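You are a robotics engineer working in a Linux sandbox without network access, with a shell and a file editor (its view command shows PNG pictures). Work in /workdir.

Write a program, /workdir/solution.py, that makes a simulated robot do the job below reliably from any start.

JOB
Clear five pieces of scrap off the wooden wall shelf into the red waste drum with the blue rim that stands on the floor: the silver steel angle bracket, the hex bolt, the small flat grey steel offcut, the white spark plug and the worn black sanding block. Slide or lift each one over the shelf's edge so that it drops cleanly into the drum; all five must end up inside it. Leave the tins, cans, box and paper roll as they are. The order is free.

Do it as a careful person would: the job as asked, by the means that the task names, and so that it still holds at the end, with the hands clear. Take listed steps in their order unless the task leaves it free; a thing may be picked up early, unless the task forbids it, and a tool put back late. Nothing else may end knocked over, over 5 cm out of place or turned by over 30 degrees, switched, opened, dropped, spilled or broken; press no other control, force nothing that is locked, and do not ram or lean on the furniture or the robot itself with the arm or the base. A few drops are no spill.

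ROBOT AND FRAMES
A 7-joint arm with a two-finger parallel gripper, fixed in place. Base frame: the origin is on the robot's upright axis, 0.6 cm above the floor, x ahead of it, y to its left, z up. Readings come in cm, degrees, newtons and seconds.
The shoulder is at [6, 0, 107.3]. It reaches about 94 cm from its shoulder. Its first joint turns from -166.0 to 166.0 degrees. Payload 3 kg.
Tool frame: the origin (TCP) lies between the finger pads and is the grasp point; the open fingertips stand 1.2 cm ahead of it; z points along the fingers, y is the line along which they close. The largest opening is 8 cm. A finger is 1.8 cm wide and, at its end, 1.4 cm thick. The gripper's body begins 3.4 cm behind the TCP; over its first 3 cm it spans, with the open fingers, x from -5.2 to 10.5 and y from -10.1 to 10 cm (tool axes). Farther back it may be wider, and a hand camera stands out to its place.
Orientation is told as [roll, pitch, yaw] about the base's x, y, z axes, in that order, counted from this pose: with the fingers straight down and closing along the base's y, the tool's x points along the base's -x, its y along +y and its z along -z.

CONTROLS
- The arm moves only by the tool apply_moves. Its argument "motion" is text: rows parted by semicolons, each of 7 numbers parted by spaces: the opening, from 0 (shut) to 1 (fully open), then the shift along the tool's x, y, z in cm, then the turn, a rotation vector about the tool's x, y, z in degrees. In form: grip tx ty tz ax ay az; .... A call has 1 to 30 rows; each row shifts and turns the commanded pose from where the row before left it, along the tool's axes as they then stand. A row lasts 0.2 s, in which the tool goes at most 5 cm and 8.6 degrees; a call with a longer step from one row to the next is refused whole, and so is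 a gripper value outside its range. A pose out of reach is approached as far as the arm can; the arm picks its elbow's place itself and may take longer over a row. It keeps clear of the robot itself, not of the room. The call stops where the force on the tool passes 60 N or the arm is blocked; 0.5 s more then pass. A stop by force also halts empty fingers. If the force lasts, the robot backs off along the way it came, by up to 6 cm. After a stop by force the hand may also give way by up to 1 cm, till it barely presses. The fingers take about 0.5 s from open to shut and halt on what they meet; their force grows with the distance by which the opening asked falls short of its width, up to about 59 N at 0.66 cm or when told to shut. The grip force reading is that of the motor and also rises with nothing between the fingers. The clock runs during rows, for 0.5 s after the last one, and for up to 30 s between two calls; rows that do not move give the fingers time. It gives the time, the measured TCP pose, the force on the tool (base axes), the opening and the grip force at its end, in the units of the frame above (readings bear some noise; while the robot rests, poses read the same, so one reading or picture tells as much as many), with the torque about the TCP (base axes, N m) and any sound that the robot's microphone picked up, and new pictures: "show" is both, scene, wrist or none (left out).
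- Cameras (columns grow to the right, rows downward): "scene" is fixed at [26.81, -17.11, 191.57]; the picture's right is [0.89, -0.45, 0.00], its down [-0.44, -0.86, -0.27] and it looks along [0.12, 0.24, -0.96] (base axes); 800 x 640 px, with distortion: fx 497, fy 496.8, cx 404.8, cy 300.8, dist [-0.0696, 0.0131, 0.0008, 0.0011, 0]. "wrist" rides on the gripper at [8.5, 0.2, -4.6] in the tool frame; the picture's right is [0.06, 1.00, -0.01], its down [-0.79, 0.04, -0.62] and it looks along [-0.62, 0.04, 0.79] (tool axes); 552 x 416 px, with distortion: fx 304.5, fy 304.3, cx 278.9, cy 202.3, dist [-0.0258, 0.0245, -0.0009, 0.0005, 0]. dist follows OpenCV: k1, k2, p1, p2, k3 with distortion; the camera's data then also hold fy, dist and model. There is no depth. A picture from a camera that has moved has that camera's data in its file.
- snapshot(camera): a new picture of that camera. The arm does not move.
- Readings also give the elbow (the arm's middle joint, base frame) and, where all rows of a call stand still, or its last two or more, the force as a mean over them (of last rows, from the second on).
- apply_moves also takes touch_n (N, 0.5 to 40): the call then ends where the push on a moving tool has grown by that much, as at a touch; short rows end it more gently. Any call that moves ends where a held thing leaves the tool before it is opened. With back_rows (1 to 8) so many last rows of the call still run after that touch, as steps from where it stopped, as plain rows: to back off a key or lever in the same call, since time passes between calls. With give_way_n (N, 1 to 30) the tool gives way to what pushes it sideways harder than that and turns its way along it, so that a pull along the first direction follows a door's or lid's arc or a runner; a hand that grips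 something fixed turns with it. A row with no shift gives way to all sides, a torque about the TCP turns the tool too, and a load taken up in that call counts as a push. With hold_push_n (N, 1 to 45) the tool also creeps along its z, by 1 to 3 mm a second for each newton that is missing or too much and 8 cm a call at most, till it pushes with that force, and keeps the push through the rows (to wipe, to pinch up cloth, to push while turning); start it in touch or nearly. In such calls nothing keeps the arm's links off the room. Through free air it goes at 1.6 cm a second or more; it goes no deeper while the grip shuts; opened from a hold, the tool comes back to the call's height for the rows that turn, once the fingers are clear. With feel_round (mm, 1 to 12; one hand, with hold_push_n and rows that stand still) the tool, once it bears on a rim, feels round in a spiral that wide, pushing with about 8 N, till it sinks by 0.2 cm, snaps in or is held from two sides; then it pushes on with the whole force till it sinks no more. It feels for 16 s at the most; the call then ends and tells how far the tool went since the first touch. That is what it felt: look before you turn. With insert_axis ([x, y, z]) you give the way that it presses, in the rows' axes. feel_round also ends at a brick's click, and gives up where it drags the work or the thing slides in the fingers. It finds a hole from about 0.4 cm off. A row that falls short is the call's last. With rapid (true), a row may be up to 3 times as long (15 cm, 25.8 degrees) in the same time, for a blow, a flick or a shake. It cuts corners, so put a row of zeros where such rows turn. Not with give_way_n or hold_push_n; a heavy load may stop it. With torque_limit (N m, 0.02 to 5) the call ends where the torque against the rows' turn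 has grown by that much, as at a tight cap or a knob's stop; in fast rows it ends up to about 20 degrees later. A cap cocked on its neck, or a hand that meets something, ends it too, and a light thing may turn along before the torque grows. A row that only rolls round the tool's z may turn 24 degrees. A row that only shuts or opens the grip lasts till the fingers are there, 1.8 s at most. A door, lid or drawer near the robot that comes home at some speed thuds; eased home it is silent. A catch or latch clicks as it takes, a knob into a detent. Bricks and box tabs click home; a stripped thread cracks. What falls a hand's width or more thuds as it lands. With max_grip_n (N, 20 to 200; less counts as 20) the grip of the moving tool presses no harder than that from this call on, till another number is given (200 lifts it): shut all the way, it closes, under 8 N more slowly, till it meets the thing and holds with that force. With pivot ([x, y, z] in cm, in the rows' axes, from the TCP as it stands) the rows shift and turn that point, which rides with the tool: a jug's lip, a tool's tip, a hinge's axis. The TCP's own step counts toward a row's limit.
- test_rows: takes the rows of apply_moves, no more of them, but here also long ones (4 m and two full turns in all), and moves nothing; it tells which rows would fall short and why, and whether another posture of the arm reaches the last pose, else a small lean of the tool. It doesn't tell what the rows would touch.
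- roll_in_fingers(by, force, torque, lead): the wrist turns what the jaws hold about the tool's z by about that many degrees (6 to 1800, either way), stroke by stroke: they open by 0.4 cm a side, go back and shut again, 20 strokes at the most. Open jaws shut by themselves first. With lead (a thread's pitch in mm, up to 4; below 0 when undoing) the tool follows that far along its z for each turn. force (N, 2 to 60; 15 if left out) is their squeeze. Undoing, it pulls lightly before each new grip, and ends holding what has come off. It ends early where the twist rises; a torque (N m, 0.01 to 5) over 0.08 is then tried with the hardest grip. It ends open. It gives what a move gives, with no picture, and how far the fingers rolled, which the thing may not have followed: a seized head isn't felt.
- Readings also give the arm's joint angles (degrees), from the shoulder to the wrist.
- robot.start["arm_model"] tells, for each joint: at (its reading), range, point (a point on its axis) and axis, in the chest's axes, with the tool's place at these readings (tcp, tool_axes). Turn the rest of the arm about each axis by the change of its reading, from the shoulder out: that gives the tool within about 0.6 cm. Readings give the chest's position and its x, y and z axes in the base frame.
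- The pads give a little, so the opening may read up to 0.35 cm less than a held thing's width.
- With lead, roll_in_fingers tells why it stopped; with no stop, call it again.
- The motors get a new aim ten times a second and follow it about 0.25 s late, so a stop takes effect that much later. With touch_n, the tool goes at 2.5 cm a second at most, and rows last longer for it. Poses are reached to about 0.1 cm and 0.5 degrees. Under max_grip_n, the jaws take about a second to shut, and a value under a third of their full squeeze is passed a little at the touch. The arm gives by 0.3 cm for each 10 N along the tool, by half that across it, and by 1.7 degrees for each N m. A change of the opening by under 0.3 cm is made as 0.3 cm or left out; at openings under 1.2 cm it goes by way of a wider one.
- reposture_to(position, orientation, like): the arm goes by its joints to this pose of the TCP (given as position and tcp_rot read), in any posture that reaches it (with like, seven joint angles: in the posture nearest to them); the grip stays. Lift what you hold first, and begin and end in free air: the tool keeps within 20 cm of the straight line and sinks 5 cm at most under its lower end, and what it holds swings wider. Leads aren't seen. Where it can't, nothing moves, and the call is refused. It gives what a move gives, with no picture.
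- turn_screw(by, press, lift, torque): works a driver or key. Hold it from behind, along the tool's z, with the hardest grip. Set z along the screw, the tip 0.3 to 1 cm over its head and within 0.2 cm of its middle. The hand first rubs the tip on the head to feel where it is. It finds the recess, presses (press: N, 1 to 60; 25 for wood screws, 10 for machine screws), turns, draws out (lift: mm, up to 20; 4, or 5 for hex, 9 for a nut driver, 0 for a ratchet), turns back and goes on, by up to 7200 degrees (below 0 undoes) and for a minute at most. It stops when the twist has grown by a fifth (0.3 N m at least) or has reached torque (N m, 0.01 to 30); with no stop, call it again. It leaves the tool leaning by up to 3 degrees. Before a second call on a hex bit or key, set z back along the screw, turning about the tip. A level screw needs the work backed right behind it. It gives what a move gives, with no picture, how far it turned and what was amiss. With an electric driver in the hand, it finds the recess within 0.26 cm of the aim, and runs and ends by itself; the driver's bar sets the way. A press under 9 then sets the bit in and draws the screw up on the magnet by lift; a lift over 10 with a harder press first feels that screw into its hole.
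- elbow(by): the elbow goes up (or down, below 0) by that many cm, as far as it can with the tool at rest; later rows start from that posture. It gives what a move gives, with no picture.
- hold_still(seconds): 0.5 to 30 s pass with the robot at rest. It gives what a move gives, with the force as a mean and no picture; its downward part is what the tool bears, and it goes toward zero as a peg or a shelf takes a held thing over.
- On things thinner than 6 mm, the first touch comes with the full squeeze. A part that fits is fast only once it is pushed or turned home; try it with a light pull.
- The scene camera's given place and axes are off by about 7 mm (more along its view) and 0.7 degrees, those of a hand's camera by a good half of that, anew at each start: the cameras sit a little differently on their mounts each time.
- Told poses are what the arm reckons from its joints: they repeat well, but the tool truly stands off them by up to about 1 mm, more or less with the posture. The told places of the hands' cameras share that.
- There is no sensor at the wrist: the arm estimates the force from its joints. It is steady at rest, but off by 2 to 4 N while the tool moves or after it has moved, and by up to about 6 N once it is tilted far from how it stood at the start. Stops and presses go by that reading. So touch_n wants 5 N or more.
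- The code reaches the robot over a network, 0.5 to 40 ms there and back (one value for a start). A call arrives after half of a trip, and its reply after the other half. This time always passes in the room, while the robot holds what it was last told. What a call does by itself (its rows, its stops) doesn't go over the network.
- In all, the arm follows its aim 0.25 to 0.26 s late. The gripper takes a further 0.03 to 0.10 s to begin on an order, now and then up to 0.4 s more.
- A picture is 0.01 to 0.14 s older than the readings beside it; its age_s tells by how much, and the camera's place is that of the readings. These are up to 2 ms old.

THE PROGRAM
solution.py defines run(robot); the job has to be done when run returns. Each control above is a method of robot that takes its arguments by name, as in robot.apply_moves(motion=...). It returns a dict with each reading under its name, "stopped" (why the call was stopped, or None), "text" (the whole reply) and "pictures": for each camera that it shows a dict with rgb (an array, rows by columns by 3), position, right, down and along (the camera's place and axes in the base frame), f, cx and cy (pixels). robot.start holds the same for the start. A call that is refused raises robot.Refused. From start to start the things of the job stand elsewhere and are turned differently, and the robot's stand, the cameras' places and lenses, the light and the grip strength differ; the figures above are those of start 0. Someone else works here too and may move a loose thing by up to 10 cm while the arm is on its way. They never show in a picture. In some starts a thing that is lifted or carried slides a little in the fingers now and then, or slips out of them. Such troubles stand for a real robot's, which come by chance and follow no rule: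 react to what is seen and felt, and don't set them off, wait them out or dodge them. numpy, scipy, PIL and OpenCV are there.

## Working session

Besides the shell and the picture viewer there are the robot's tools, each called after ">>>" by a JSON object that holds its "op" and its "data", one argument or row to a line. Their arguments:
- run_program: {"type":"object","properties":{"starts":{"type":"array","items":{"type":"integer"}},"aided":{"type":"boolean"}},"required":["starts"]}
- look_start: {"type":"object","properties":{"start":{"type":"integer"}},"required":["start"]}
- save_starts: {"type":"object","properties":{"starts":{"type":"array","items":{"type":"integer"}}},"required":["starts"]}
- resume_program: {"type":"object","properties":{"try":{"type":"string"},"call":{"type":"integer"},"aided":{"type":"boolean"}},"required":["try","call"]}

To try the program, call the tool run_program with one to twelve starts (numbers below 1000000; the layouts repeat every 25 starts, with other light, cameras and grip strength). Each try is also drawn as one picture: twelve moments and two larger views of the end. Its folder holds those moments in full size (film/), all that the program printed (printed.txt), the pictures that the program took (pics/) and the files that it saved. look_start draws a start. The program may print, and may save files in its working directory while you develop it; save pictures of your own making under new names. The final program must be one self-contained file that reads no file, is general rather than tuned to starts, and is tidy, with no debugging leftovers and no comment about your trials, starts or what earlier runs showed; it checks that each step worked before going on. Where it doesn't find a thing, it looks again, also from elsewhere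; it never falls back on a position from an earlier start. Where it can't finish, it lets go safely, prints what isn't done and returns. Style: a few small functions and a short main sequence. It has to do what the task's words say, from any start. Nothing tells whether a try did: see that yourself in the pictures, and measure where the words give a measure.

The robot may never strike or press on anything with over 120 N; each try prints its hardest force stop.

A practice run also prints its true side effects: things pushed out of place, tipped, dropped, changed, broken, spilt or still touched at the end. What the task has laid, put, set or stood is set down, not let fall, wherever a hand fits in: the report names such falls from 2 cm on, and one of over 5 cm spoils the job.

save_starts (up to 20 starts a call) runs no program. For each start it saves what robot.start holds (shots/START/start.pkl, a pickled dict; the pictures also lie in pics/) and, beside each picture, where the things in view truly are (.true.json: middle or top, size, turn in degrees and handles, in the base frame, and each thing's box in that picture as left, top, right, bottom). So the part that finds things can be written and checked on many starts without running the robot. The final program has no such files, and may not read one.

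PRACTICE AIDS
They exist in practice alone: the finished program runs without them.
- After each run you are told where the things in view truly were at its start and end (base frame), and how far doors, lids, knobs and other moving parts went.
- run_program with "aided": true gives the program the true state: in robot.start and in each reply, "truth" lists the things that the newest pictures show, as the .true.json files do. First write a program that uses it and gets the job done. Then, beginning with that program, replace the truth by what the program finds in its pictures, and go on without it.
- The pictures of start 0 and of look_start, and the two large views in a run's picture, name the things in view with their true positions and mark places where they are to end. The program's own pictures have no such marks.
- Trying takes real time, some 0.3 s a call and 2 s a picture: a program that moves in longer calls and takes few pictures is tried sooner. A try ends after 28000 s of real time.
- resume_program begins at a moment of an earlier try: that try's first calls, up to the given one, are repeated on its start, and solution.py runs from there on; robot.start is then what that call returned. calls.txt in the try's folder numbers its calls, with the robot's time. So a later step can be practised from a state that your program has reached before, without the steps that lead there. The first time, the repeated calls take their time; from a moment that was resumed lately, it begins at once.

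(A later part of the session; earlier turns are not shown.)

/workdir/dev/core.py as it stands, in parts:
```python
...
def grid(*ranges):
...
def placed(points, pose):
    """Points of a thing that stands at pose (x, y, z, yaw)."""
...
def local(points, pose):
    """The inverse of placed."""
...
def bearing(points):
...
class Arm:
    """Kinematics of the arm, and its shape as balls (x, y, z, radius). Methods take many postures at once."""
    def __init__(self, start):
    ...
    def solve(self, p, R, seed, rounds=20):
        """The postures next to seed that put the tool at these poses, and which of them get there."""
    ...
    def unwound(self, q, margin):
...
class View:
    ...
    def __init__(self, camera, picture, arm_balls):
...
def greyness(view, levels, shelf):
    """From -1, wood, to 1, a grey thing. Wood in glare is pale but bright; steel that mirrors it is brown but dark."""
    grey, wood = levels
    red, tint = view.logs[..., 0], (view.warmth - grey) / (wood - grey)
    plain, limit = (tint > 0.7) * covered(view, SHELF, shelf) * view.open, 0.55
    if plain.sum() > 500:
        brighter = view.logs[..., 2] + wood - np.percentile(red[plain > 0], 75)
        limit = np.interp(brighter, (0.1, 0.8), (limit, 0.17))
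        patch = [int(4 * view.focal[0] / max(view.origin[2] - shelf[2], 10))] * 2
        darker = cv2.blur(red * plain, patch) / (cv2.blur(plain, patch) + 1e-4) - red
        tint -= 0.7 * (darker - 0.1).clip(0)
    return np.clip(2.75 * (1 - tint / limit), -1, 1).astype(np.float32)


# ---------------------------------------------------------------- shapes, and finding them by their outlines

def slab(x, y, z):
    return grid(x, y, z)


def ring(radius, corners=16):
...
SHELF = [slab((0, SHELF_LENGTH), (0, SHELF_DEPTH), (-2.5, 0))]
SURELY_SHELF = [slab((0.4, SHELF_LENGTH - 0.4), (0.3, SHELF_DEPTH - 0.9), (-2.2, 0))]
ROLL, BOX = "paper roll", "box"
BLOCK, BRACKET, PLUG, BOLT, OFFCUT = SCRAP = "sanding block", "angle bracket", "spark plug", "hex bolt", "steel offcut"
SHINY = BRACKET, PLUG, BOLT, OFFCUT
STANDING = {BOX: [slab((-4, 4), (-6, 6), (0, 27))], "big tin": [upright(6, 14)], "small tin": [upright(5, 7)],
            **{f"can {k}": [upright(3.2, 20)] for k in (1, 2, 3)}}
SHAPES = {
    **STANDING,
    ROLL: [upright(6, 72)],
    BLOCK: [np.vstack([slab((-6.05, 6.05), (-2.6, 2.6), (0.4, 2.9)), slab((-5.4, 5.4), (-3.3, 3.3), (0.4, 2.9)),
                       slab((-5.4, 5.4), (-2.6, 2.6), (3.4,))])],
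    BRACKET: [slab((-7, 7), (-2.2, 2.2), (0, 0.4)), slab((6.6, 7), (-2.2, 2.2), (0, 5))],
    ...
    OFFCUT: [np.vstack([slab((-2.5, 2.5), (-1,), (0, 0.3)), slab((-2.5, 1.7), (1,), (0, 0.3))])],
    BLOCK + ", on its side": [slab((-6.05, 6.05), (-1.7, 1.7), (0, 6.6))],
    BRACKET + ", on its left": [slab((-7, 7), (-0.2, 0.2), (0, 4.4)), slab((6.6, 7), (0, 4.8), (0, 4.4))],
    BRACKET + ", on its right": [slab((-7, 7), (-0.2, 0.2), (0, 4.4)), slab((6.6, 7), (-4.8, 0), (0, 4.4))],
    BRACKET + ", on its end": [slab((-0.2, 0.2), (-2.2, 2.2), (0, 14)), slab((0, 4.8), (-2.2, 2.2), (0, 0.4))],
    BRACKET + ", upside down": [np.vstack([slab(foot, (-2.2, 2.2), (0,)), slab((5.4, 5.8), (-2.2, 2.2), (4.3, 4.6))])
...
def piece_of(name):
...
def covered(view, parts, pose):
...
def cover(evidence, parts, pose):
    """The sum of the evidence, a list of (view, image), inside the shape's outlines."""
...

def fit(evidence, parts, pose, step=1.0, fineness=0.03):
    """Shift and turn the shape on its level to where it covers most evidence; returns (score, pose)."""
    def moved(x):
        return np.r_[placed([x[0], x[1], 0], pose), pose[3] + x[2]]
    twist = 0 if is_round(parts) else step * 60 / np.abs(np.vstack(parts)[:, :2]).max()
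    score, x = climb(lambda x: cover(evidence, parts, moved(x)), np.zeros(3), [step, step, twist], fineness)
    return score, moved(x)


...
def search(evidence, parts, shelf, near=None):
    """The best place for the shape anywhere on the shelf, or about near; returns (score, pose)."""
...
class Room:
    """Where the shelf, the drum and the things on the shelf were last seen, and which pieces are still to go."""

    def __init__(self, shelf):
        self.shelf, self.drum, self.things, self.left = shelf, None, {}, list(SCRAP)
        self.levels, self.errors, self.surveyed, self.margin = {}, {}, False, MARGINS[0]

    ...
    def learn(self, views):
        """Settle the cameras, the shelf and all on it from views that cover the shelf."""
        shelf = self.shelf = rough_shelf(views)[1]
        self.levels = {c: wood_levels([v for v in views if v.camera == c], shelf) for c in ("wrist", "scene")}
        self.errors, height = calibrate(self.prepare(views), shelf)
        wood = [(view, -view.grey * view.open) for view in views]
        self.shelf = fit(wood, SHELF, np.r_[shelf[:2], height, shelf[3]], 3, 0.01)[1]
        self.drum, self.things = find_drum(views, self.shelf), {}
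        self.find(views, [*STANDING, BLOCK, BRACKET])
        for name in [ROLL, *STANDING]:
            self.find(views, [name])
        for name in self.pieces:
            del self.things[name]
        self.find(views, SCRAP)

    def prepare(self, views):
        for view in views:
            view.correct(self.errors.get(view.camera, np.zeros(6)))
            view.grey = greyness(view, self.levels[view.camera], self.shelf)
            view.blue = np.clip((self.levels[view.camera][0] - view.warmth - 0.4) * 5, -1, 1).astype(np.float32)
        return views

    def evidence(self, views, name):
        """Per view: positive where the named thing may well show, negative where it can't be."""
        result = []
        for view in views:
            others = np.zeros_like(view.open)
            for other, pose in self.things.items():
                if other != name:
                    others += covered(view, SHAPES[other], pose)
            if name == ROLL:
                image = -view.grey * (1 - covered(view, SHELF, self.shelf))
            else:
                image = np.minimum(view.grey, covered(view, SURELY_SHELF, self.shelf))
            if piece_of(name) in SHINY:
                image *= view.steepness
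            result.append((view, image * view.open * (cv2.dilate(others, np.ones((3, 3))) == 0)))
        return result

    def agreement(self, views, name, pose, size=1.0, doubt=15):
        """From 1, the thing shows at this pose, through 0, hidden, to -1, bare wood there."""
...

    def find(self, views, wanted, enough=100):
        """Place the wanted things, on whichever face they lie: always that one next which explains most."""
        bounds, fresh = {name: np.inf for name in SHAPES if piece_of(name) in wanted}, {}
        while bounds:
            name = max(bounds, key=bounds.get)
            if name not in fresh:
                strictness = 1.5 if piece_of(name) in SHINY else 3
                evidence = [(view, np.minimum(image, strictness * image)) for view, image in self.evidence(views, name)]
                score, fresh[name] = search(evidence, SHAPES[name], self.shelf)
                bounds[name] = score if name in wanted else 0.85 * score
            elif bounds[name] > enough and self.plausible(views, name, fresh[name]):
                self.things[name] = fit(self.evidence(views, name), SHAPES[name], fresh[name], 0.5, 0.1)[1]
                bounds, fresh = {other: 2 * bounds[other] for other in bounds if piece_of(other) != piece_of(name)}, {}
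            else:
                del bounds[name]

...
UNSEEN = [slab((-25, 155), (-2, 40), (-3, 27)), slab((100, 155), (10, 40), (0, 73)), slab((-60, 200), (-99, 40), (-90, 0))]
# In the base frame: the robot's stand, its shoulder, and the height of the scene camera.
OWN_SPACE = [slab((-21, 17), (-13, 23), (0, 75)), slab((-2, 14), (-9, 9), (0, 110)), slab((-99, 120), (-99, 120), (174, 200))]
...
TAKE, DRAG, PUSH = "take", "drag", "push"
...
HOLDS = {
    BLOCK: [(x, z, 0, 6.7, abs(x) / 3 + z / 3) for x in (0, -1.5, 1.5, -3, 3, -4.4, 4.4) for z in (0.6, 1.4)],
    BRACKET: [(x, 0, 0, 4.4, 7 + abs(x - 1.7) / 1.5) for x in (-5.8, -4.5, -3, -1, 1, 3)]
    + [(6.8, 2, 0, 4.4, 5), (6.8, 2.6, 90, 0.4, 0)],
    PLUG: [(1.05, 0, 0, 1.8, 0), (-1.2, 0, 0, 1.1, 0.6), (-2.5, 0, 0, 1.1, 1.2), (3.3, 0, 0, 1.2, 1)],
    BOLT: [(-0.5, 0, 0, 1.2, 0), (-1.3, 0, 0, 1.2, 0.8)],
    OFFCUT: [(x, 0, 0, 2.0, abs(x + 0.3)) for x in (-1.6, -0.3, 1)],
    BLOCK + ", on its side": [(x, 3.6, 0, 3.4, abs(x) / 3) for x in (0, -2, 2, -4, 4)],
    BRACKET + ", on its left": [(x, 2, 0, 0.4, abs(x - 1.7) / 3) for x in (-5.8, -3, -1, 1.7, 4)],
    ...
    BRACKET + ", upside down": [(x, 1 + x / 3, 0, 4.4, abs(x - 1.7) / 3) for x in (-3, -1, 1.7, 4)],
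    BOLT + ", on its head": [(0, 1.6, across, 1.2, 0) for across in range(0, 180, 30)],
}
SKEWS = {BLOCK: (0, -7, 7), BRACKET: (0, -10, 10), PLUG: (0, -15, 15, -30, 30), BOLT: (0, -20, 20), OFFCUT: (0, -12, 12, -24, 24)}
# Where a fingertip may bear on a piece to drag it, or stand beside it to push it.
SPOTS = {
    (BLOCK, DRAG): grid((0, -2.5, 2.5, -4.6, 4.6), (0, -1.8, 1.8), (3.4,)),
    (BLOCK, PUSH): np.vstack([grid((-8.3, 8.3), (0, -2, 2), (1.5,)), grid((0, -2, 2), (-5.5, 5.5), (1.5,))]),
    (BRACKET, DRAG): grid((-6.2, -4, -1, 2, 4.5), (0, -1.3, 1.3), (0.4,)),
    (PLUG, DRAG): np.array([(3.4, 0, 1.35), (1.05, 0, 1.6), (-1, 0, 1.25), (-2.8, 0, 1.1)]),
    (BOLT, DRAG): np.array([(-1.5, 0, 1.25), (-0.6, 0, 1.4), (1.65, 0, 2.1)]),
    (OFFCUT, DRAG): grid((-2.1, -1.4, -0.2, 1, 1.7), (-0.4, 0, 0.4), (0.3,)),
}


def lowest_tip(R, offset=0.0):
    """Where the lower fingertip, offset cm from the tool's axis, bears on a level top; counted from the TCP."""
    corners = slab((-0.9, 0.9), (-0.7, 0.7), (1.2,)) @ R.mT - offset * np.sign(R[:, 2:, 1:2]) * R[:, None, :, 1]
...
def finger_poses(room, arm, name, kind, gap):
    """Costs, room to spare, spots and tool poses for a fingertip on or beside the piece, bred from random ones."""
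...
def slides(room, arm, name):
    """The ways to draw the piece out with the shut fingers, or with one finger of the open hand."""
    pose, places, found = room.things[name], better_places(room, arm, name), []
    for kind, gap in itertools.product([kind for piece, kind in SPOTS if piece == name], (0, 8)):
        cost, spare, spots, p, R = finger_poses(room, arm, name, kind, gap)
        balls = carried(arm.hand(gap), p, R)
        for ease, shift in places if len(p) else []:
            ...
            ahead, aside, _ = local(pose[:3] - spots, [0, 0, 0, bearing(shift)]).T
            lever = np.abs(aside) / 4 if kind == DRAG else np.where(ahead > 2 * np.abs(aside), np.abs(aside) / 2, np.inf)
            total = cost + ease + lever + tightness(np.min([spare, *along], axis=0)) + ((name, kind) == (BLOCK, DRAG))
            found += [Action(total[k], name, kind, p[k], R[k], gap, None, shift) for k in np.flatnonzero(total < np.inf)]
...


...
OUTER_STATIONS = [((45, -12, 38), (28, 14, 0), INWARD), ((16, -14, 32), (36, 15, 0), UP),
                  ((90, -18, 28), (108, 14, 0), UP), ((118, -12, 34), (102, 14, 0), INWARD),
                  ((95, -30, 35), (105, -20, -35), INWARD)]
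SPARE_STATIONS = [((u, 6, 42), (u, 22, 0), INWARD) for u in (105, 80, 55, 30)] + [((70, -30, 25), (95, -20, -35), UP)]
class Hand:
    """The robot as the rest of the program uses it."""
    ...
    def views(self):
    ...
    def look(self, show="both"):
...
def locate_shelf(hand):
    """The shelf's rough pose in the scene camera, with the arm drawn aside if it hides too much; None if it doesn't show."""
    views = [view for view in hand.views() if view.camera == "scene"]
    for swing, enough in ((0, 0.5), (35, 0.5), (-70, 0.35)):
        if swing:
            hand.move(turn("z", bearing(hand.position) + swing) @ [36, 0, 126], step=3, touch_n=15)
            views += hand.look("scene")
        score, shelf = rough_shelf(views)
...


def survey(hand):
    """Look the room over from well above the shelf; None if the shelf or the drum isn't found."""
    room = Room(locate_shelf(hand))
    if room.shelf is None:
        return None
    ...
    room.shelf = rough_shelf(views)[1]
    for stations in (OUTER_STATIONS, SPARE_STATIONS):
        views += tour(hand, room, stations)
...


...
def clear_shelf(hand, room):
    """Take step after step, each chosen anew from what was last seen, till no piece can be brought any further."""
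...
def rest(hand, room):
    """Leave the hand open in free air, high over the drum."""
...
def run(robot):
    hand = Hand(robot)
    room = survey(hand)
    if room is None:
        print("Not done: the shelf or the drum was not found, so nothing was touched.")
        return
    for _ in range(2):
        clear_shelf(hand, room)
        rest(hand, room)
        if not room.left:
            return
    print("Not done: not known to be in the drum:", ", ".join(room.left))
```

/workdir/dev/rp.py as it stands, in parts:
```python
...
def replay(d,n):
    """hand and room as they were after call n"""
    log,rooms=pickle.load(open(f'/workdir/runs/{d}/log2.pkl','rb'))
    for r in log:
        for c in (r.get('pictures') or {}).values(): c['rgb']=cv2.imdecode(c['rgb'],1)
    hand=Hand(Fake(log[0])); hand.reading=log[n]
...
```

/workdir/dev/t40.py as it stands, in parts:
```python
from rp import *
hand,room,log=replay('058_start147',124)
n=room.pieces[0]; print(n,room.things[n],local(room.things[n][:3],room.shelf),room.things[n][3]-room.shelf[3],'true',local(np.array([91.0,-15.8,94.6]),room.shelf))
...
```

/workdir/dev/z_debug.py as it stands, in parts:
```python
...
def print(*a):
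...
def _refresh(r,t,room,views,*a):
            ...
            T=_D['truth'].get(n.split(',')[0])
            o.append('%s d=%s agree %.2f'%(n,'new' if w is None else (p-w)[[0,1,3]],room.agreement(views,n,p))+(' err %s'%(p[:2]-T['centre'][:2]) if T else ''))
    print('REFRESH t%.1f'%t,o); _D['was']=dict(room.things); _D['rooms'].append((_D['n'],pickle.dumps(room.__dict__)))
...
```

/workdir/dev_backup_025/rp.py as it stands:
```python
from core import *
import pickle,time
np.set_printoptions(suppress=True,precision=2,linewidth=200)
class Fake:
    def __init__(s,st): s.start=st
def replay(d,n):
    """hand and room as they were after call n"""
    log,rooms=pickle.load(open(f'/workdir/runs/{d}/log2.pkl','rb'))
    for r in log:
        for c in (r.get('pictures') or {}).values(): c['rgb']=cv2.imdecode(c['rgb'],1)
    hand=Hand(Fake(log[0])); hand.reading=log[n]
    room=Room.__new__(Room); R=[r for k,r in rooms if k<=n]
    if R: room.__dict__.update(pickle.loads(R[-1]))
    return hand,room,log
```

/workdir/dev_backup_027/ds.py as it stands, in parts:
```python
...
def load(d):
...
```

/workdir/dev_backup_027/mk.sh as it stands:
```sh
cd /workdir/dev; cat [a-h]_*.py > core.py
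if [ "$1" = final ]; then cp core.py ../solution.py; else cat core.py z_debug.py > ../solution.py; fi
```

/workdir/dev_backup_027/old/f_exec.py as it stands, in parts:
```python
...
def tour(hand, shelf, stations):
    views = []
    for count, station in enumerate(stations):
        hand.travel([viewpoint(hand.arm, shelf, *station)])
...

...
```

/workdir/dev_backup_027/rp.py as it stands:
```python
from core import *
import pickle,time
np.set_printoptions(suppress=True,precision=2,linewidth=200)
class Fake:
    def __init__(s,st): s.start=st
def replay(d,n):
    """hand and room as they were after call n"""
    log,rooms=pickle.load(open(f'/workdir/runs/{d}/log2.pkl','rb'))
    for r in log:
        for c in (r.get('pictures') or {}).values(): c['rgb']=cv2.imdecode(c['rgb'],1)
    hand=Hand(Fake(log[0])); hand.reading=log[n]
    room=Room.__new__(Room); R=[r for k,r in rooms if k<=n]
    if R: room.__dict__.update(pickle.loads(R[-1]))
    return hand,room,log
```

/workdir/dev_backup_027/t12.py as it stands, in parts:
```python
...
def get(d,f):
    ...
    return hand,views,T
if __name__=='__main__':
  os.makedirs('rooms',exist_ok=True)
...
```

```bash
cd /workdir/dev; cat t12.py; cat ds.py; nproc; ls ../runs/*/log2.pkl | wc -l; python - <<'E'
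import pickle
L=pickle.load(open('layouts.pkl','rb')); print(type(L),len(L)); k=list(L)[0] if isinstance(L,dict) else 0; print(str(L[k])[:900])
E
cat > t41.py <<'E'
from rp import *
def survey_views(d):
    log,rooms=pickle.load(open(f'/workdir/runs/{d}/log2.pkl','rb'))
    hand,room,log=replay(d,rooms[0][0]); V=[]
    for r in log[1:rooms[0][0]+1]:
        if r.get('pictures'): hand.reading=r; V+=hand.views()
    return hand,room,room.prepare(V)
if __name__=='__main__':
    hand,room,V=survey_views('058_start147')
    for n in list(room.things):
        if n=='can 3' or piece_of(n) in SHINY or n==ROLL: del room.things[n]
    for n,near in (('can 3',(127,4)),('can 3',(73,24)),(BRACKET,(127,4)),(BRACKET+', on its end',(73,24))):
        st=1.5 if piece_of(n) in SHINY else 3
        ev=[(v,np.minimum(i,st*i)) for v,i in room.evidence(V,n)]
        s,p=search(ev,SHAPES[n],room.shelf,placed([*near,0],room.shelf))
        e0=room.evidence(V,'can 3')
        print(n,round(s),local(p[:3],room.shelf),'agree %.2f'%room.agreement(V,n,p),'plain',round(cover(e0,SHAPES[n],p)),'strict3',round(cover([(v,np.minimum(i,3*i)) for v,i in e0],SHAPES[n],p)),[round(cover([e],SHAPES[n],p)) for e in e0])
E
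python t41.py
```

```text
# offline survey test on all logged surveys -> rooms/S.pkl
from rp import *
import glob,sys,os
from t5 import compare,draw
def surveys():
    for f in sorted(glob.glob('../runs/00[45]*/log.pkl')):
        if 'start33' not in f: yield f.split('/')[2],f
    seen=set()
    for f in sorted(glob.glob('../runs/*/log2.pkl'))[::-1]:
        d=f.split('/')[2]
        if d[4:] not in seen: seen.add(d[4:]); yield d,f
def get(d,f):
    if f.endswith('log.pkl'):
        log=pickle.load(open(f,'rb')); hand=Hand(Fake(log[0]))
    else: hand,_,log=replay(d,0)
    views=[]; T={t['name']:t for t in log[0].get('truth') or []}
    for k,r in enumerate([r for r in log[1:] if r.get('pictures')][:7]):
        hand.reading=r; views+=[v for v in hand.views() if v.camera=='wrist' or not f.endswith('log.pkl') or k in(0,5)]
        T.update({t['name']:t for t in r.get('truth') or []})
    return hand,views,T
if __name__=='__main__':
  os.makedirs('rooms',exist_ok=True)
  for d,f in surveys():
    if sys.argv[1] in 'AB':
        K=locals().get('K',0)+1
        if K%2!='AB'.index(sys.argv[1]): continue
    elif not any(d==a or d.endswith('start'+a) for a in sys.argv[1:]): continue
    hand,views,T=get(d,f)
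    if not T: continue
    room=Room(None); t=time.time(); room.learn(views)
    print(d,'t%.0f'%(time.time()-t),compare(room,T),'| agree',' '.join('%s %.2f'%(n[-4:],a) for n,p in room.things.items() if (a:=room.agreement(views,n,p))<.65),flush=True)
    hand.robot=None; hand.reading={k:v for k,v in hand.reading.items() if k!='pictures'}
    pickle.dump((hand,room,T),open(f'rooms/{d[9:]}.pkl','wb'))
# dataset of (run, n, hand, room_before, room_after, truth) for every picture-taking call after the survey
from rp import *
import glob,os
NM={'steel bracket':BRACKET,'hex bolt':BOLT,'steel offcut':OFFCUT,'spark plug':PLUG,'sanding block':BLOCK}
def mkroom(b):
    room=Room.__new__(Room); room.__dict__.update(pickle.loads(b)); return room
def load(d):
    log,rooms=pickle.load(open(f'/workdir/runs/{d}/log2.pkl','rb'))
    for r in log:
        for c in (r.get('pictures') or {}).values(): c['rgb']=cv2.imdecode(c['rgb'],1)
    return log,rooms
def cases(pattern):
    for f in sorted(glob.glob(f'/workdir/runs/{pattern}/log2.pkl')):
        d=f.split('/')[3]; log,rooms=load(d); hand=Hand(Fake(log[0])); T={}
        steps={}; n=0; tgt=None
        for l in open(f'/workdir/runs/{d}/debug.txt'):
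            if l.startswith(' c'): n=int(l.split()[0][1:])
            if l.startswith('STEP'): tgt=next((p for p in SCRAP if p in l),None)
            if l.startswith('REFRESH t'): steps[n]=tgt
        for n,r in enumerate(log):
            for t in r.get('truth') or []: T[NM.get(t['name'],t['name'])]=t
            if r.get('pictures') and n:
                hand.reading=r
                before=[b for k,b in rooms if k<n]; after=[b for k,b in rooms if k>=n]
                yield d,n,hand,(mkroom(before[-1]) if before else None),mkroom(after[0] if after else before[-1]),dict(T),steps.get(n)
2
99
<class 'dict'> 25
<core.Room object at 0x7f1880a4acf0>
can 3 3656 [127.89   5.18   0.  ] agree 0.74 plain 5555 strict3 3656 [340, 0, 502, 340, 0, 0, 340, 0, 1125, -39, 2946, 0]
can 3 1486 [73.58 26.28  0.  ] agree 0.92 plain 1608 strict3 1486 [244, 39, 321, 0, 517, 0, 246, 0, 0, 240, 0, 0]
angle bracket 3455 [128.68   7.62   0.  ] agree 0.97 plain 7930 strict3 7696 [485, 52, 734, 489, 0, 0, 490, 0, 1570, 19, 4092, 0]
angle bracket, on its end 627 [72.74 23.82  0.  ] agree 0.94 plain 1590 strict3 1514 [252, 67, 189, 0, 577, 0, 254, 0, 0, 251, 0, 0]
```

```bash
cd /workdir/dev && cat > t42.py <<'E'
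from rp import *
import core
hand,room,log=replay('058_start138',30)
for n in room.pieces: del room.things[n]
n=OFFCUT; room.things[n]=np.array([96.5,19.7,room.shelf[2],-107.])
print({k:local(p[:3],room.shelf)[:2] for k,p in room.things.items()},'shoulder',local(np.array([6,0,107.3]),room.shelf)); print(hand.arm.range.T)
src=open('core.py').read()
def postures(limit):
    def f(self,p,R):
        seed = np.tile([0.0, 0, 0, 110, 0, 70, 0], (len(p), 1))
        seed[:, 0] = bearing(p - self.points[0])
        seed[:, 6] = seed[:, 0] - bearing(np.c_[R[:, 1, 1] - R[:, 0, 0], -R[:, 1, 0] - R[:, 0, 1]])
        q, there = self.solve(p, R, seed)
        q[:, 6] = (q[:, 6] - self.range[6, 0]) % 360 + self.range[6, 0]
        return q, there & self.unwound(q, 13) & (q[:, 3] > limit)
    return f
for lim in (38,28):
  Arm.postures=postures(lim)
  for room.margin in (0.2,-0.6):
    for gap in (0,8):
        c,sp,spots,p,R=finger_poses(room,hand.arm,n,DRAG,gap)
        k=sp.argmax() if len(sp) else None
        print(lim,room.margin,gap,len(sp),*( [] if k is None else ['spare %.2f'%sp[k],'z',local(R[k][:,2],[0,0,0,room.shelf[3]]),'x',local(R[k][:,0],[0,0,0,room.shelf[3]]),hand.arm.postures(p[k:k+1],R[k:k+1])[0]]))
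E
python t42.py; cat > t43.py <<'E'
import cv2,numpy as np,glob
def g(f):
    L=np.log(cv2.GaussianBlur(cv2.imread(f)[:,:,::-1].astype(np.float32),(0,0),0.8)+4)
    x=L@np.float32([-0.6,1,-0.4]); w=L[...,0]-L[...,2]
    return x-np.median(x[w>np.percentile(w,70)])
F=['057_start136/pics/121_wrist','057_start136/pics/124_wrist','057_start136/pics/149_scene','057_start138/pics/166_wrist','057_start147/pics/027_wrist','057_start147/pics/093_wrist','040_start115/pics/091_wrist','051_start135/pics/127_wrist']
T=[cv2.resize(cv2.applyColorMap((g(f'../runs/{f}.png').clip(0,0.25)*1020).astype(np.uint8),cv2.COLORMAP_JET),(345,260)) for f in F]
cv2.imwrite('/tmp/a.png',np.vstack([np.hstack(T[:4]),np.hstack(T[4:])]))
E
python t43.py
```

```text
{'box': array([85.31, 17.81]), 'big tin': array([67.79, 15.14]), 'can 1': array([99.02, 19.45]), 'small tin': array([20.49, 18.1 ]), 'can 2': array([52.26, 21.8 ]), 'can 3': array([78.55, 30.95]), 'paper roll': array([121.36,  25.39]), 'steel offcut': array([112.47,  27.75])} shoulder [ 67.03 -52.96  14.54]
[[-164.  -99. -164.    6. -164.  -33. -209.]
 [ 164.   99.  164.  174.  164.  179.  119.]]
38 0.2 0 0
38 0.2 8 250 spare -3.10 z [ 0.69  0.38 -0.62] x [0.35 0.57 0.74] [[  18.53   62.95  -16.72   54.06  -34.4    23.58 -136.33]]
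38 -0.6 0 250 spare -5.00 z [-0.07  0.85 -0.52] x [-0.04  0.51  0.86] [[  1.05  70.55  20.24  43.49  43.87  28.88 102.13]]
38 -0.6 8 250 spare -2.47 z [ 0.68  0.39 -0.62] x [0.19 0.73 0.66] [[  17.12   65.18  -14.84   48.89  -31.9    25.46 -153.84]]
28 0.2 0 87 spare -5.00 z [-0.08  0.86 -0.5 ] x [-0.11  0.5   0.86] [[ 1.44 73.65 19.21 37.66 43.78 31.96 98.48]]
28 0.2 8 250 spare -2.97 z [ 0.64  0.4  -0.65] x [0.37 0.58 0.72] [[  17.46   63.3   -14.36   53.16  -29.26   23.5  -142.4 ]]
28 -0.6 0 48 spare -5.00 z [-0.1   0.88 -0.47] x [-0.4   0.4   0.82] [[ 2.22 77.62 19.11 30.56 44.71 34.76 80.79]]
28 -0.6 8 250 spare -1.92 z [ 0.62  0.38 -0.68] x [0.3  0.69 0.66] [[  15.51   64.29  -11.23   49.41  -27.11   27.77 -154.7 ]]
```

View /tmp/a.png

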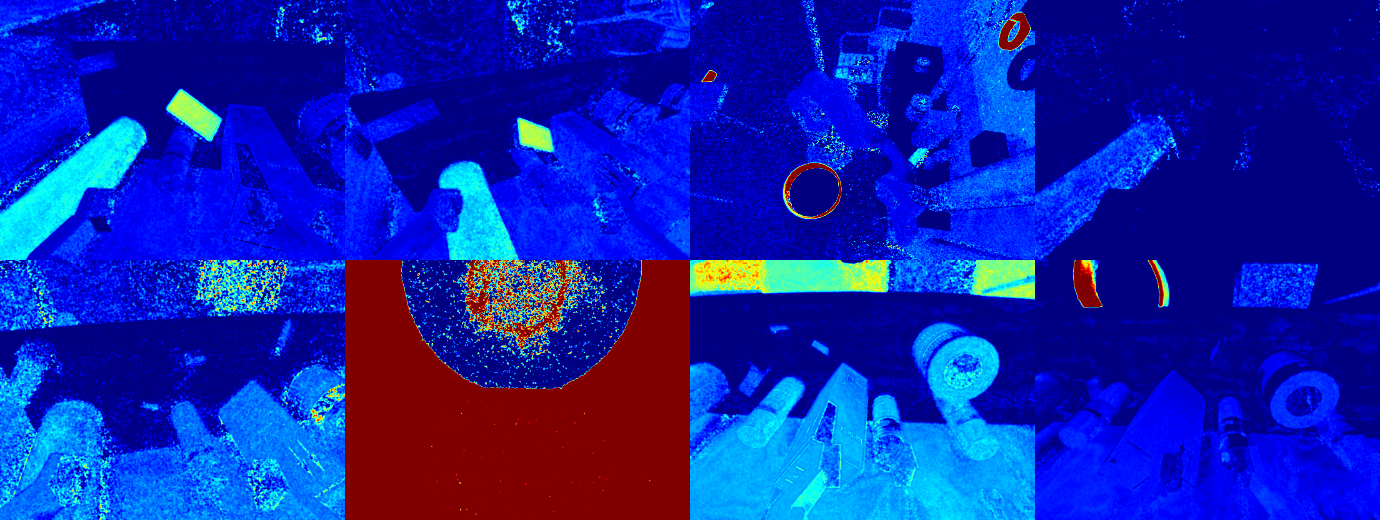

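```bash
cd /workdir/dev && mkdir -p v057 && cp [a-h]_*.py v057/ && python - <<'E'
import glob
def sub(a,b):
    F=[f for f in sorted(glob.glob('[a-h]_*.py')) if a in open(f).read()]; assert len(F)==1,(a,F)
    s=open(F[0]).read(); assert s.count(a)==1,(a,s.count(a)); open(F[0],'w').write(s.replace(a,b))
# tumbled block
sub('''    return np.clip(2.75 * (1 - tint / limit), -1, 1).astype(np.float32)
''','''    return np.clip(2.75 * (1 - tint / limit), -1, 1).astype(np.float32)


def sandiness(view, shelf):
    """From -1, wood, to 1, the yellower paper on the sanding block's underside."""
    yellow = view.logs @ np.float32([-0.6, 1, -0.4])
    wood = yellow[(view.grey < -0.5) * covered(view, SHELF, shelf) * view.open > 0]
    return np.clip((yellow - (np.median(wood) if len(wood) else np.inf) - 0.08) * 30, -1, 1)
''')
sub('''SHINY = BRACKET, PLUG, BOLT, OFFCUT
''','''SHINY = BRACKET, PLUG, BOLT, OFFCUT
BLOCK_ON_SIDE, BLOCK_UPSIDE_DOWN = PAPER_SHOWS = BLOCK + ", on its side", BLOCK + ", upside down"
''')
sub('''    BLOCK + ", on its side": [slab((-6.05, 6.05), (-1.7, 1.7), (0, 6.6))],
''','''    BLOCK_ON_SIDE: [slab((-6.05, 6.05), (-1.7, 1.7), (0, 6.6))],
    BLOCK_UPSIDE_DOWN: [slab((-6.1, 6.1), (-3.3, 3.3), (0.5, 3.4))],
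''')
sub('''            view.blue = np.clip(''','''            view.sandy = sandiness(view, self.shelf)
            view.blue = np.clip(''')
sub('''    def evidence(self, views, name):
        """Per view: positive where the named thing may well show, negative where it can't be."""
''','''    def evidence(self, views, name, weighted=True):
        """Per view: positive where the named thing may well show, negative where it can't be. Steel is best seen from above."""
''')
sub('''                image = np.minimum(view.grey, covered(view, SURELY_SHELF, self.shelf))
            if piece_of(name) in SHINY:
''','''                image = np.maximum(view.grey, view.sandy) if name in PAPER_SHOWS else view.grey
                image = np.minimum(image, covered(view, SURELY_SHELF, self.shelf))
            if weighted and piece_of(name) in SHINY:
''')
sub('''    def find(self, views, wanted, enough=100):
''','''    def claim(self, views, name, enough):
        """How much the thing explains at its best place, by one measure for all things (0 if too little), and that place."""
        strictness = 1.5 if piece_of(name) in SHINY else 3
        score, pose = search(strict(self.evidence(views, name), strictness), SHAPES[name], self.shelf)
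        usual = 1 if name == piece_of(name) else 0.85
        if usual * score <= enough:
            return 0, None
        return usual * max(score, cover(strict(self.evidence(views, name, weighted=False), 3), SHAPES[name], pose)), pose

    def find(self, views, wanted, enough=100):
''')
sub('''                strictness = 1.5 if piece_of(name) in SHINY else 3
                evidence = [(view, np.minimum(image, strictness * image)) for view, image in self.evidence(views, name)]
                score, fresh[name] = search(evidence, SHAPES[name], self.shelf)
                bounds[name] = score if name in wanted else 0.85 * score
            elif bounds[name] > enough and self.plausible''','''                bounds[name], fresh[name] = self.claim(views, name, enough)
            elif bounds[name] and self.plausible''')
sub('''def fit(evidence, parts, pose,''','''def strict(evidence, factor):
    """The evidence with all that speaks against a thing counted so many times."""
    return [(view, np.minimum(image, factor * image)) for view, image in evidence]


def fit(evidence, parts, pose,''')
sub('''    BLOCK + ", on its side": [(x, 3.6''','''    BLOCK_ON_SIDE: [(x, 3.6''')
sub('''range(0, 180, 30)],
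}
''','''range(0, 180, 30)],
}
HOLDS[BLOCK_UPSIDE_DOWN] = HOLDS[BLOCK]
''')
sub('''(-0.4, 0, 0.4), (0.3,)),
}
''','''(-0.4, 0, 0.4), (0.3,)),
    (BLOCK_ON_SIDE, DRAG): grid((0, -2.5, 2.5, -4.6, 4.6), (0,), (6.6,)),
    (BLOCK_ON_SIDE, PUSH): np.vstack([grid((-8.3, 8.3), (0,), (3,)), grid((0, -1.5, 1.5), (-3.9, 3.9), (3,))]),
}
SPOTS.update({(BLOCK_UPSIDE_DOWN, kind): SPOTS[BLOCK, kind] for kind in (DRAG, PUSH)})
''')
sub('''((name, kind) == (BLOCK, DRAG))''','''((piece_of(name), kind) == (BLOCK, DRAG))''')
# a fresh survey for the second pass
sub('''    def __init__(self, shelf):
        self.shelf, self.drum, self.things, self.left = shelf, None, {}, list(SCRAP)''','''    def __init__(self, shelf, left=SCRAP):
        self.shelf, self.drum, self.things, self.left = shelf, None, {}, list(left)''')
sub('''[*STANDING, BLOCK, BRACKET])''','''[*STANDING, *{BLOCK, BRACKET}.intersection(self.left)])''')
sub('''        self.find(views, SCRAP)''','''        self.find(views, self.left)''')
sub('''def survey(hand):
    """Look the room over from well above the shelf; None if the shelf or the drum isn't found."""
    room = Room(locate_shelf(hand))
''','''def survey(hand, left, rounds):
    """Look the room over, round after round of stations till all is found; None if the shelf or the drum isn't."""
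    room = Room(locate_shelf(hand), left)
''')
sub('''    for stations in (OUTER_STATIONS, SPARE_STATIONS):''','''    for stations in rounds:''')
sub('''    views = [view for view in hand.views() if view.camera == "scene"]
''','''    views = []
''')
sub('''            views += hand.look("scene")''','''        views += hand.look("scene")''')
sub('''    hand = Hand(robot)
    room = survey(hand)
    if room is None:
        print("Not done: the shelf or the drum was not found, so nothing was touched.")
        return
    for _ in range(2):
        clear_shelf(hand, room)
        rest(hand, room)
        if not room.left:
            return
    print("Not done: not known to be in the drum:", ", ".join(room.left))''','''    hand, left = Hand(robot), SCRAP
    for rounds in ([OUTER_STATIONS, SPARE_STATIONS], [OUTER_STATIONS + SPARE_STATIONS]):
        room = survey(hand, left, rounds)
        if room is None:
            print("The shelf or the drum was not found.")
            break
        clear_shelf(hand, room)
        rest(hand, room)
        left = room.left
        if not left:
            return
    print("Not done: not known to be in the drum:", ", ".join(left))''')
E
sh mk.sh; awk 'length>130{print FILENAME": "FNR": "length}' core.py
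sed -n '/def compare/,/^def \|^if /p' t5.py | head -30
export OMP_NUM_THREADS=1 OPENBLAS_NUM_THREADS=1; (python t12.py A > o1.txt 2>&1 & python t12.py B > o2.txt 2>&1; wait); wc -l o1.txt o2.txt
```

```text
core.py: 458: 131
core.py: 1050: 132
core.py: 1143: 132
core.py: 1204: 131
def compare(room,T):
    o=[]
    for n,t in T.items():
        if n.endswith('can'): m=min((k for k in room.things if k.startswith('can')),key=lambda k:np.linalg.norm(room.things[k][:2]-t['centre'][:2]))
        elif n in NM: m=NM[n]
        else: continue
        if m not in room.things: o.append(m+' MISSING'); continue
        p=room.things[m]
        if np.linalg.norm(p[:2]-t['centre'][:2])>.45: o.append('%s %.1f'%(m.split()[-1][:4],np.linalg.norm(p[:2]-t['centre'][:2]))+('/%.0f'%((p[3]-t['yaw']+90)%180-90) if m in(BOX,BLOCK,BRACKET,OFFCUT) else ''))
    d=T['waste drum']
    return ' '.join(o)+' drum '+str(None if room.drum is None else (room.drum-[*d['centre'][:2],d['foot_top_z'][1],d['size'][1]/2]).round(1))+' n=%d'%len(room.things)
if __name__=='__main__':
Still running in the background as job /tmp/bash_jobs.1000/d54d4ef5faa7 (pid 12380).
```

```bash
cd /workdir/dev; wc -l o1.txt o2.txt; for i in $(seq 55); do [ -f /tmp/bash_jobs.1000/d54d4ef5faa7/rc ] && break; sleep 10; done; wc -l o1.txt o2.txt; cat o1.txt o2.txt | python -c "
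import sys,re
for l in sys.stdin:
    h=l.split(' drum ')[0]
    e=[float(x) for x in re.findall(r'[a-z0-9] (\d+\.\d)',h)]
    if 'MISSING' in l or 'n=12' not in l or max(e+[0])>1.2 or 'start147' in l: print(l.strip()[:200])
"
```

```text
  23 o1.txt
  23 o2.txt
  46 total
  34 o1.txt
  34 o2.txt
  68 total
005_start13 t38 1 22.7 drum [-0.1  0.3  2.1  0.5] n=11 | agree
058_start147 t55  drum [-0.1 -0.1 -0.9  1.3] n=12 | agree
036_start73 t53 roll 2.1 drum [-0.   0.1  1.5  0.9] n=12 | agree
036_start61 t52 3 0.7 roll 1.3 drum [ 0.4 -0.1  1.   0.8] n=12 | agree
030_start54 t54 roll 1.6 drum [-0.2  0.1  1.5  0.7] n=12 | agree
028_start88 t45 3 3.2 drum [-0.2 -0.1  1.   0.8] n=12 | agree
028_start38 t49 3 2.2 roll 1.2 drum [-0.2  0.3  1.6  0.5] n=12 | agree
058_start138 t56 3 1.8 roll 0.7 drum [-0.1  0.1  1.3  0.9] n=12 | agree
050_start13 t51 1 22.7 roll 0.6 drum [-0.3  0.7  1.3  0.4] n=11 | agree
030_start57 t50 3 0.6 roll 4.4 drum [-0.1  0.3  2.4  0.7] n=12 | agree fcut 0.61
```

```bash
cd /workdir/dev; for i in $(seq 57); do [ -f /tmp/bash_jobs.1000/d54d4ef5faa7/rc ] && break; sleep 10; done; wc -l o1.txt o2.txt | tail -1; ls /tmp/bash_jobs.1000/d54d4ef5faa7/; awk '$1>=84 && $1<=128 {printf "%s:%s%s ", $1,$2,substr($4,1,1)}' ../runs/057_start136/calls.txt
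```

```text
  88 total
pid
stderr
stdout
waiter
84:211.4r 85:213.7a 86:214.6a 87:218.1a 88:219.6a 89:221.7a 90:223.8a 91:225.2a 92:226.1r 93:228.1r 94:230.0r 95:231.1r 96:232.5r 97:234.7a 98:235.8r 99:238.1r 100:239.0r 101:239.9a 102:241.1r 103:242.4r 104:243.3a 105:246.6r 106:247.5a 107:250.0r 108:250.9a 109:253.8r 110:254.7a 111:258.1r 112:259.0a 113:262.0r 114:262.9a 115:264.3r 116:266.4r 117:267.3a 118:270.6r 119:271.5a 120:273.4r 121:274.4a 122:277.8r 123:280.0r 124:281.7r 125:284.0a 126:284.9a 127:287.8a 128:289.5a 
```

```bash
cd /workdir/dev; cat o1.txt o2.txt | wc -l; (tail -n +35 o1.txt; tail -n +35 o2.txt) | python -c "
import sys,re
for l in sys.stdin:
    h=l.split(' drum ')[0]
    e=[float(x) for x in re.findall(r'[a-z0-9] (\d+\.\d)',h)]
    if 'MISSING' in l or 'n=12' not in l or max(e+[0])>1.2: print(l.strip()[:200])
"; for d in 028_start88 030_start57 050_start13; do grep ^ROOM ../runs/$d/debug.txt | grep -o "'can 3': ([^)]*)\|'paper roll': ([^)]*)" | tr '\n' ' '; echo; done
python - <<'E'
from rp import *
for s in (88,57):
    h,room,T=pickle.load(open(f'rooms/{s}.pkl','rb')); print(s,[local(room.things[n][:3],room.shelf)[:2] for n in ('can 3',ROLL)])
E
sed 's/hand, left = Hand(robot), SCRAP/hand, left = Hand(robot), (BLOCK, BRACKET)/' core.py | cat - z_debug.py > ../solution.py
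```

```text
91
026_start17 t64 brac 1.6/0 3 0.6 roll 0.6 drum [ 0.2 -0.   1.5  0.9] n=12 | agree
'can 3': (77.6, 32.2) 'paper roll': (121.4, 25.9) 
'can 3': (78.2, 28.8) 'paper roll': (117.9, 21.6) 
'paper roll': (121.3, 26.1) 'can 3': (78.2, 29.7) 'paper roll': (121.4, 26.1) 
88 [array([77.7 , 32.21]), array([121.46,  25.95])]
57 [array([78.26, 28.82]), array([117.64,  21.36])]
```

>>> {"op": "resume_program", "data": {
  "try": "057_start136",
  "call": 110,
  "aided": true
}}

```text
start 136: the program ran to its end; ended at 648 s after 189 calls; force stops 1, the hardest at 60 N; side effects: none; picture: runs/059_start136/film.png
truly, at the start (base frame, cm): steel bracket middle [76.6, 0.6, 93.9], turned -30.0 degrees; waste drum middle [39.2, -29.2, 26.3], turned 151.0 degrees; hex bolt middle [57.2, 22.1, 92.3], turned -62.0 degrees; steel offcut middle [59.0, 15.1, 91.5], turned -83.0 degrees; spark plug middle [40.4, 33.0, 92.2], turned -44.0 degrees; sanding block middle [20.3, 62.0, 93.1], turned 30.0 degrees; primer can middle [68.9, 31.0, 101.4], turned -59.0 degrees; abrasive discs box middle [57.3, 37.8, 104.9], turned -43.0 degrees; masking paper roll middle [85.1, 21.3, 127.4], turned -72.0 degrees
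truly, at the end (base frame, cm): steel bracket middle [42.5, -19.8, 2.6], turned -167.0 degrees; waste drum middle [39.2, -29.2, 26.3], turned 151.0 degrees; hex bolt middle [38.0, -14.1, 1.0], turned -149.0 degrees; steel offcut middle [50.7, -26.1, 0.3], turned 154.0 degrees; spark plug middle [29.2, -30.7, 0.9], turned -117.0 degrees; sanding block middle [41.3, -28.8, 2.1], turned -115.0 degrees
! c35 stopped: the held thing left the tool; the commanded pose is now the measured one
! failed c36 discard take angle bracket
! seek ended c40 {'sanding block, on its side': (98.0, 15.9), 'angle bracket': (121.6, 10.3)} missing []
! failed c121 slide drag sanding block, on its side
! failed c161 discard take sanding block, on its side
! seek ended c167 {'sanding block, upside down': (97.2, 14.3)} missing []
```

```bash
cd /workdir; grep -E "^STEP.*block|^REFRESH t.*block|failed" runs/059_start136/debug.txt | cut -c1-150; sed -n '/ c154 /,/ c161 /p' runs/059_start136/debug.txt | grep "^ c" | cut -c1-220; python - <<'E'
from PIL import Image, ImageDraw
import glob
F=[f for f in sorted(glob.glob('runs/059_start136/fit_*.jpg')) if int(f[-7:-4])>60]
n=5; w=300; h=226
W=Image.new('RGB',(n*w,((len(F)+n-1)//n)*h))
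for i,f in enumerate(F):
    im=Image.open(f).resize((w,h)); ImageDraw.Draw(im).text((3,3),f[-7:-4],fill=(255,255,0)); W.paste(im,(i%n*w,i//n*h))
W.save('/tmp/a.png')
E
```

```text
! failed c36 discard take angle bracket
STEP t0.0 take sanding block, on its side cost 2.5 at [ 3.9 -0.   5. ] z [-0.31  0.18] cam -30 gap 5.2 spare 1.6 
REFRESH t0.1 ['angle bracket gone', 'sanding block, on its side d=[  3.25  -0.67 -63.07] agree 0.96 err [ 3.05 -0.57]']
STEP t1.6 take sanding block, on its side cost 4.3 at [2.  0.  5.2] z [-0.28  0.56] cam -93 gap 5.2 spare 1.9 
REFRESH t0.2 ['sanding block, on its side d=[  -3.33    1.14 -112.71] agree 0.91 err [-0.29  0.57]']
STEP t2.6 take sanding block, on its side cost 3.3 at [-3.9 -0.   5. ] z [-0.3   0.19] cam -33 gap 5.4 spare 1.3 
REFRESH t0.2 ['sanding block, on its side d=[  3.43  -1.33 111.18] agree 0.96 err [ 3.14 -0.76]']
STEP t1.9 take sanding block, on its side cost 4.3 at [3.9 0.  5.2] z [-0.28  0.36] cam -95 gap 5.2 spare 1.9 
REFRESH t0.2 ['sanding block, on its side d=[-2.97  1.32 68.34] agree 0.94 err [0.17 0.57]']
STEP t2.3 take sanding block, on its side cost 3.6 at [ 3.9 -0.   5. ] z [-0.32  0.16] cam 154 gap 5.2 spare 0.9 
REFRESH t0.2 ['sanding block, on its side d=[ -0.37  -0.4  -10.33] agree 0.96 err [-0.2   0.17]']
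STEP t0.0 take sanding block, on its side cost 2.1 at [3.9 0.  5. ] z [-0.29  0.21] cam -37 gap 5.2 spare 2.3 
REFRESH t0.2 ['sanding block, on its side d=[  3.15  -0.73 -55.64] agree 0.93 err [ 2.95 -0.56]']
STEP t1.7 take sanding block, on its side cost 4.2 at [4.  0.  5.2] z [-0.19  0.45] cam -85 gap 5.4 spare 1.7 
REFRESH t0.2 ['sanding block, on its side d=[ -3.17   1.01 247.07] agree 0.92 err [-0.21  0.44]']
STEP t2.4 take sanding block, on its side cost 3.6 at [-4.   0.   5.1] z [-0.43  0.2 ] cam 155 gap 5.2 spare 1.0 
REFRESH t0.2 ['sanding block, on its side d=[ 0.43 -0.45 -3.08] agree 0.96 err [ 0.22 -0.  ]']
STEP t2.4 take sanding block, on its side cost 3.4 at [-3.9  0.   5.1] z [-0.24  0.31] cam 152 gap 5.2 spare 1.7 
REFRESH t0.2 ['sanding block, on its side d=[-0.67 -0.22  8.17] agree 0.98 err [-0.45 -0.22]']
STEP t2.5 take sanding block, on its side cost 3.3 at [-4.   0.   5.1] z [-0.44  0.16] cam 160 gap 5.2 spare 1.2 
REFRESH t0.2 ['sanding block, on its side d=[ -0.05   0.19 -21.5 ] agree 0.95 err [-0.5  -0.03]']
STEP t0.0 take sanding block, on its side cost 2.0 at [-3.9 -0.   5. ] z [-0.27  0.24] cam -41 gap 5.2 spare 2.8 
REFRESH t0.2 ['sanding block, on its side d=[  3.53  -0.68 -52.74] agree 0.95 err [ 3.04 -0.7 ]']
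STEP t1.7 take sanding block, on its side cost 4.4 at [-4.  -0.   5.2] z [-0.18  0.56] cam -87 gap 5.4 spare 2.0 
REFRESH t0.2 ['sanding block, on its side d=[  -3.41    1.17 -113.39] agree 0.91 err [-0.37  0.47]']
STEP t2.3 drag sanding block, on its side cost 5.3 at [ 2.1 -0.6  8.1] z [-0.23  0.58] cam -68 gap 0.0 spare 2.6 SHIFT [ 6.43 -7.66]
REFRESH t0.2 ['sanding block, on its side d=[-0.52 -0.05 -4.86] agree 0.95 err [-0.89  0.42]']
STEP t2.3 drag sanding block, on its side cost 5.0 at [ 2.2 -0.6  8.1] z [-0.28  0.52] cam -62 gap 0.0 spare 3.3 SHIFT [ 6.43 -7.66]
REFRESH t0.1 ['sanding block, on its side d=[ 0.62  0.53 12.4 ] agree 0.95 err [-0.67  0.85]']
! failed c121 slide drag sanding block, on its side
STEP t2.3 drag sanding block, on its side cost 6.1 at [ 7.2 -0.   8.1] z [0.11 0.23] cam -112 gap 8.0 spare 2.0 SHIFT [ 6.43 -7.66]
REFRESH t0.2 ['sanding block, on its side d=[  0.36  -0.68 -11.41] agree 0.98 err [-0.31  0.17]']
STEP t2.4 take sanding block, on its side cost 2.4 at [3.9 0.  5. ] z [-0.31  0.19] cam -32 gap 5.2 spare 1.7 
REFRESH t0.1 ['sanding block, on its side d=[  3.36  -0.92 -64.78] agree 0.95 err [ 3.06 -0.75]']
STEP t1.8 take sanding block, on its side cost 4.3 at [2.  0.  5.2] z [-0.25  0.58] cam -96 gap 5.2 spare 1.8 
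REFRESH t0.2 ['sanding block, on its side d=[ -3.22   1.32 246.4 ] agree 0.93 err [-0.16  0.57]']
STEP t2.3 take sanding block, on its side cost 3.1 at [-3.9 -0.   5. ] z [-0.31  0.18] cam -30 gap 5.2 spare 1.1 
REFRESH t0.2 ['sanding block, on its side d=[  3.25  -1.34 -66.1 ] agree 0.94 err [ 3.08 -0.76]']
STEP t1.7 take sanding block, on its side cost 4.3 at [-3.9 -0.   5.2] z [-0.27  0.37] cam -96 gap 5.2 spare 2.0 
REFRESH t0.2 ['sanding block, on its side d=[  -3.04    1.24 -114.  ] agree 0.93 err [0.04 0.48]']
STEP t2.3 take sanding block, on its side cost 3.0 at [ 3.9 -0.   5. ] z [-0.31  0.18] cam -30 gap 5.2 spare 1.2 
REFRESH t0.1 ['sanding block, on its side d=[  3.01  -1.23 114.11] agree 0.94 err [ 3.05 -0.76]']
STEP t1.8 take sanding block, on its side cost 5.1 at [-4.3 -0.   5. ] z [-0.02  0.83] cam 91 gap 5.4 spare 1.8 
REFRESH t0.1 ['sanding block, on its side d=[-3.46  0.42 75.23] agree 0.98 err [-0.41 -0.34]']
STEP t2.4 take sanding block, on its side cost 3.3 at [-3.9  0.   5. ] z [-0.34  0.13] cam 159 gap 5.2 spare 1.0 
REFRESH t0.2 ['sanding block, on its side d=[ 0.24  0.52 -5.91] agree 0.99 err [-0.17  0.18]']
STEP t2.4 take sanding block, on its side cost 3.8 at [-3.9 -0.   5. ] z [-0.32  0.16] cam 153 gap 5.2 spare 0.8 
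! failed c161 discard take sanding block, on its side
REFRESH t0.0 ['sanding block, on its side gone']
STEP t0.0 take sanding block, upside down cost 2.2 at [-4.3  0.   2. ] z [-0.28  0.22] cam -38 gap 8.0 spare 3.1 
REFRESH t0.1 ['sanding block, upside down d=[ 0.06 -0.34  2.78] agree 0.96 err [-1.99 -0.83]']
STEP t0.0 take sanding block, upside down cost 2.3 at [-4.3  0.   2. ] z [-0.29  0.21] cam -35 gap 8.0 spare 3.1 
 c154 t579.5 rows3 {'touch_n': 10} [101.69  10.63  10.61] F [0.1, 1.2, 1.0] gap 5.16 0.0  
 c155 t581.8 rows9 {'touch_n': 10} [101.72  14.57   8.63] F [-0.8, 0.7, 1.3] gap 5.16 0.0  
 c156 t583.9 rows8 {'touch_n': 10} [101.78  14.65   5.36] F [-0.3, 0.1, 7.7] gap 5.16 0.1  
 c157 t584.6 rows9  [101.78  14.66   5.41] F [0.2, -0.3, 2.7] gap 4.77 0.4 stopped in row 2: the force on the tool passed its limit at 60 N (the readings are from after the stop) 
 c158 t586.9 rows8  [101.84  14.63   5.33] F [-0.9, -1.3, 0.7] gap 0.0 46.9  
 c159 t588.4 rows3  [101.84  14.63   5.33] F [-0.7, -1.0, 1.1] gap 5.21 0.1  
 c160 t589.7 rows4  [101.65  14.56   8.71] F [-1.0, 0.7, -0.3] gap 5.21 0.1  
 c161 t591.2 rows5  [101.7   10.77  10.48] F [-0.6, 0.9, 0.1] gap 5.21 0.2  
```

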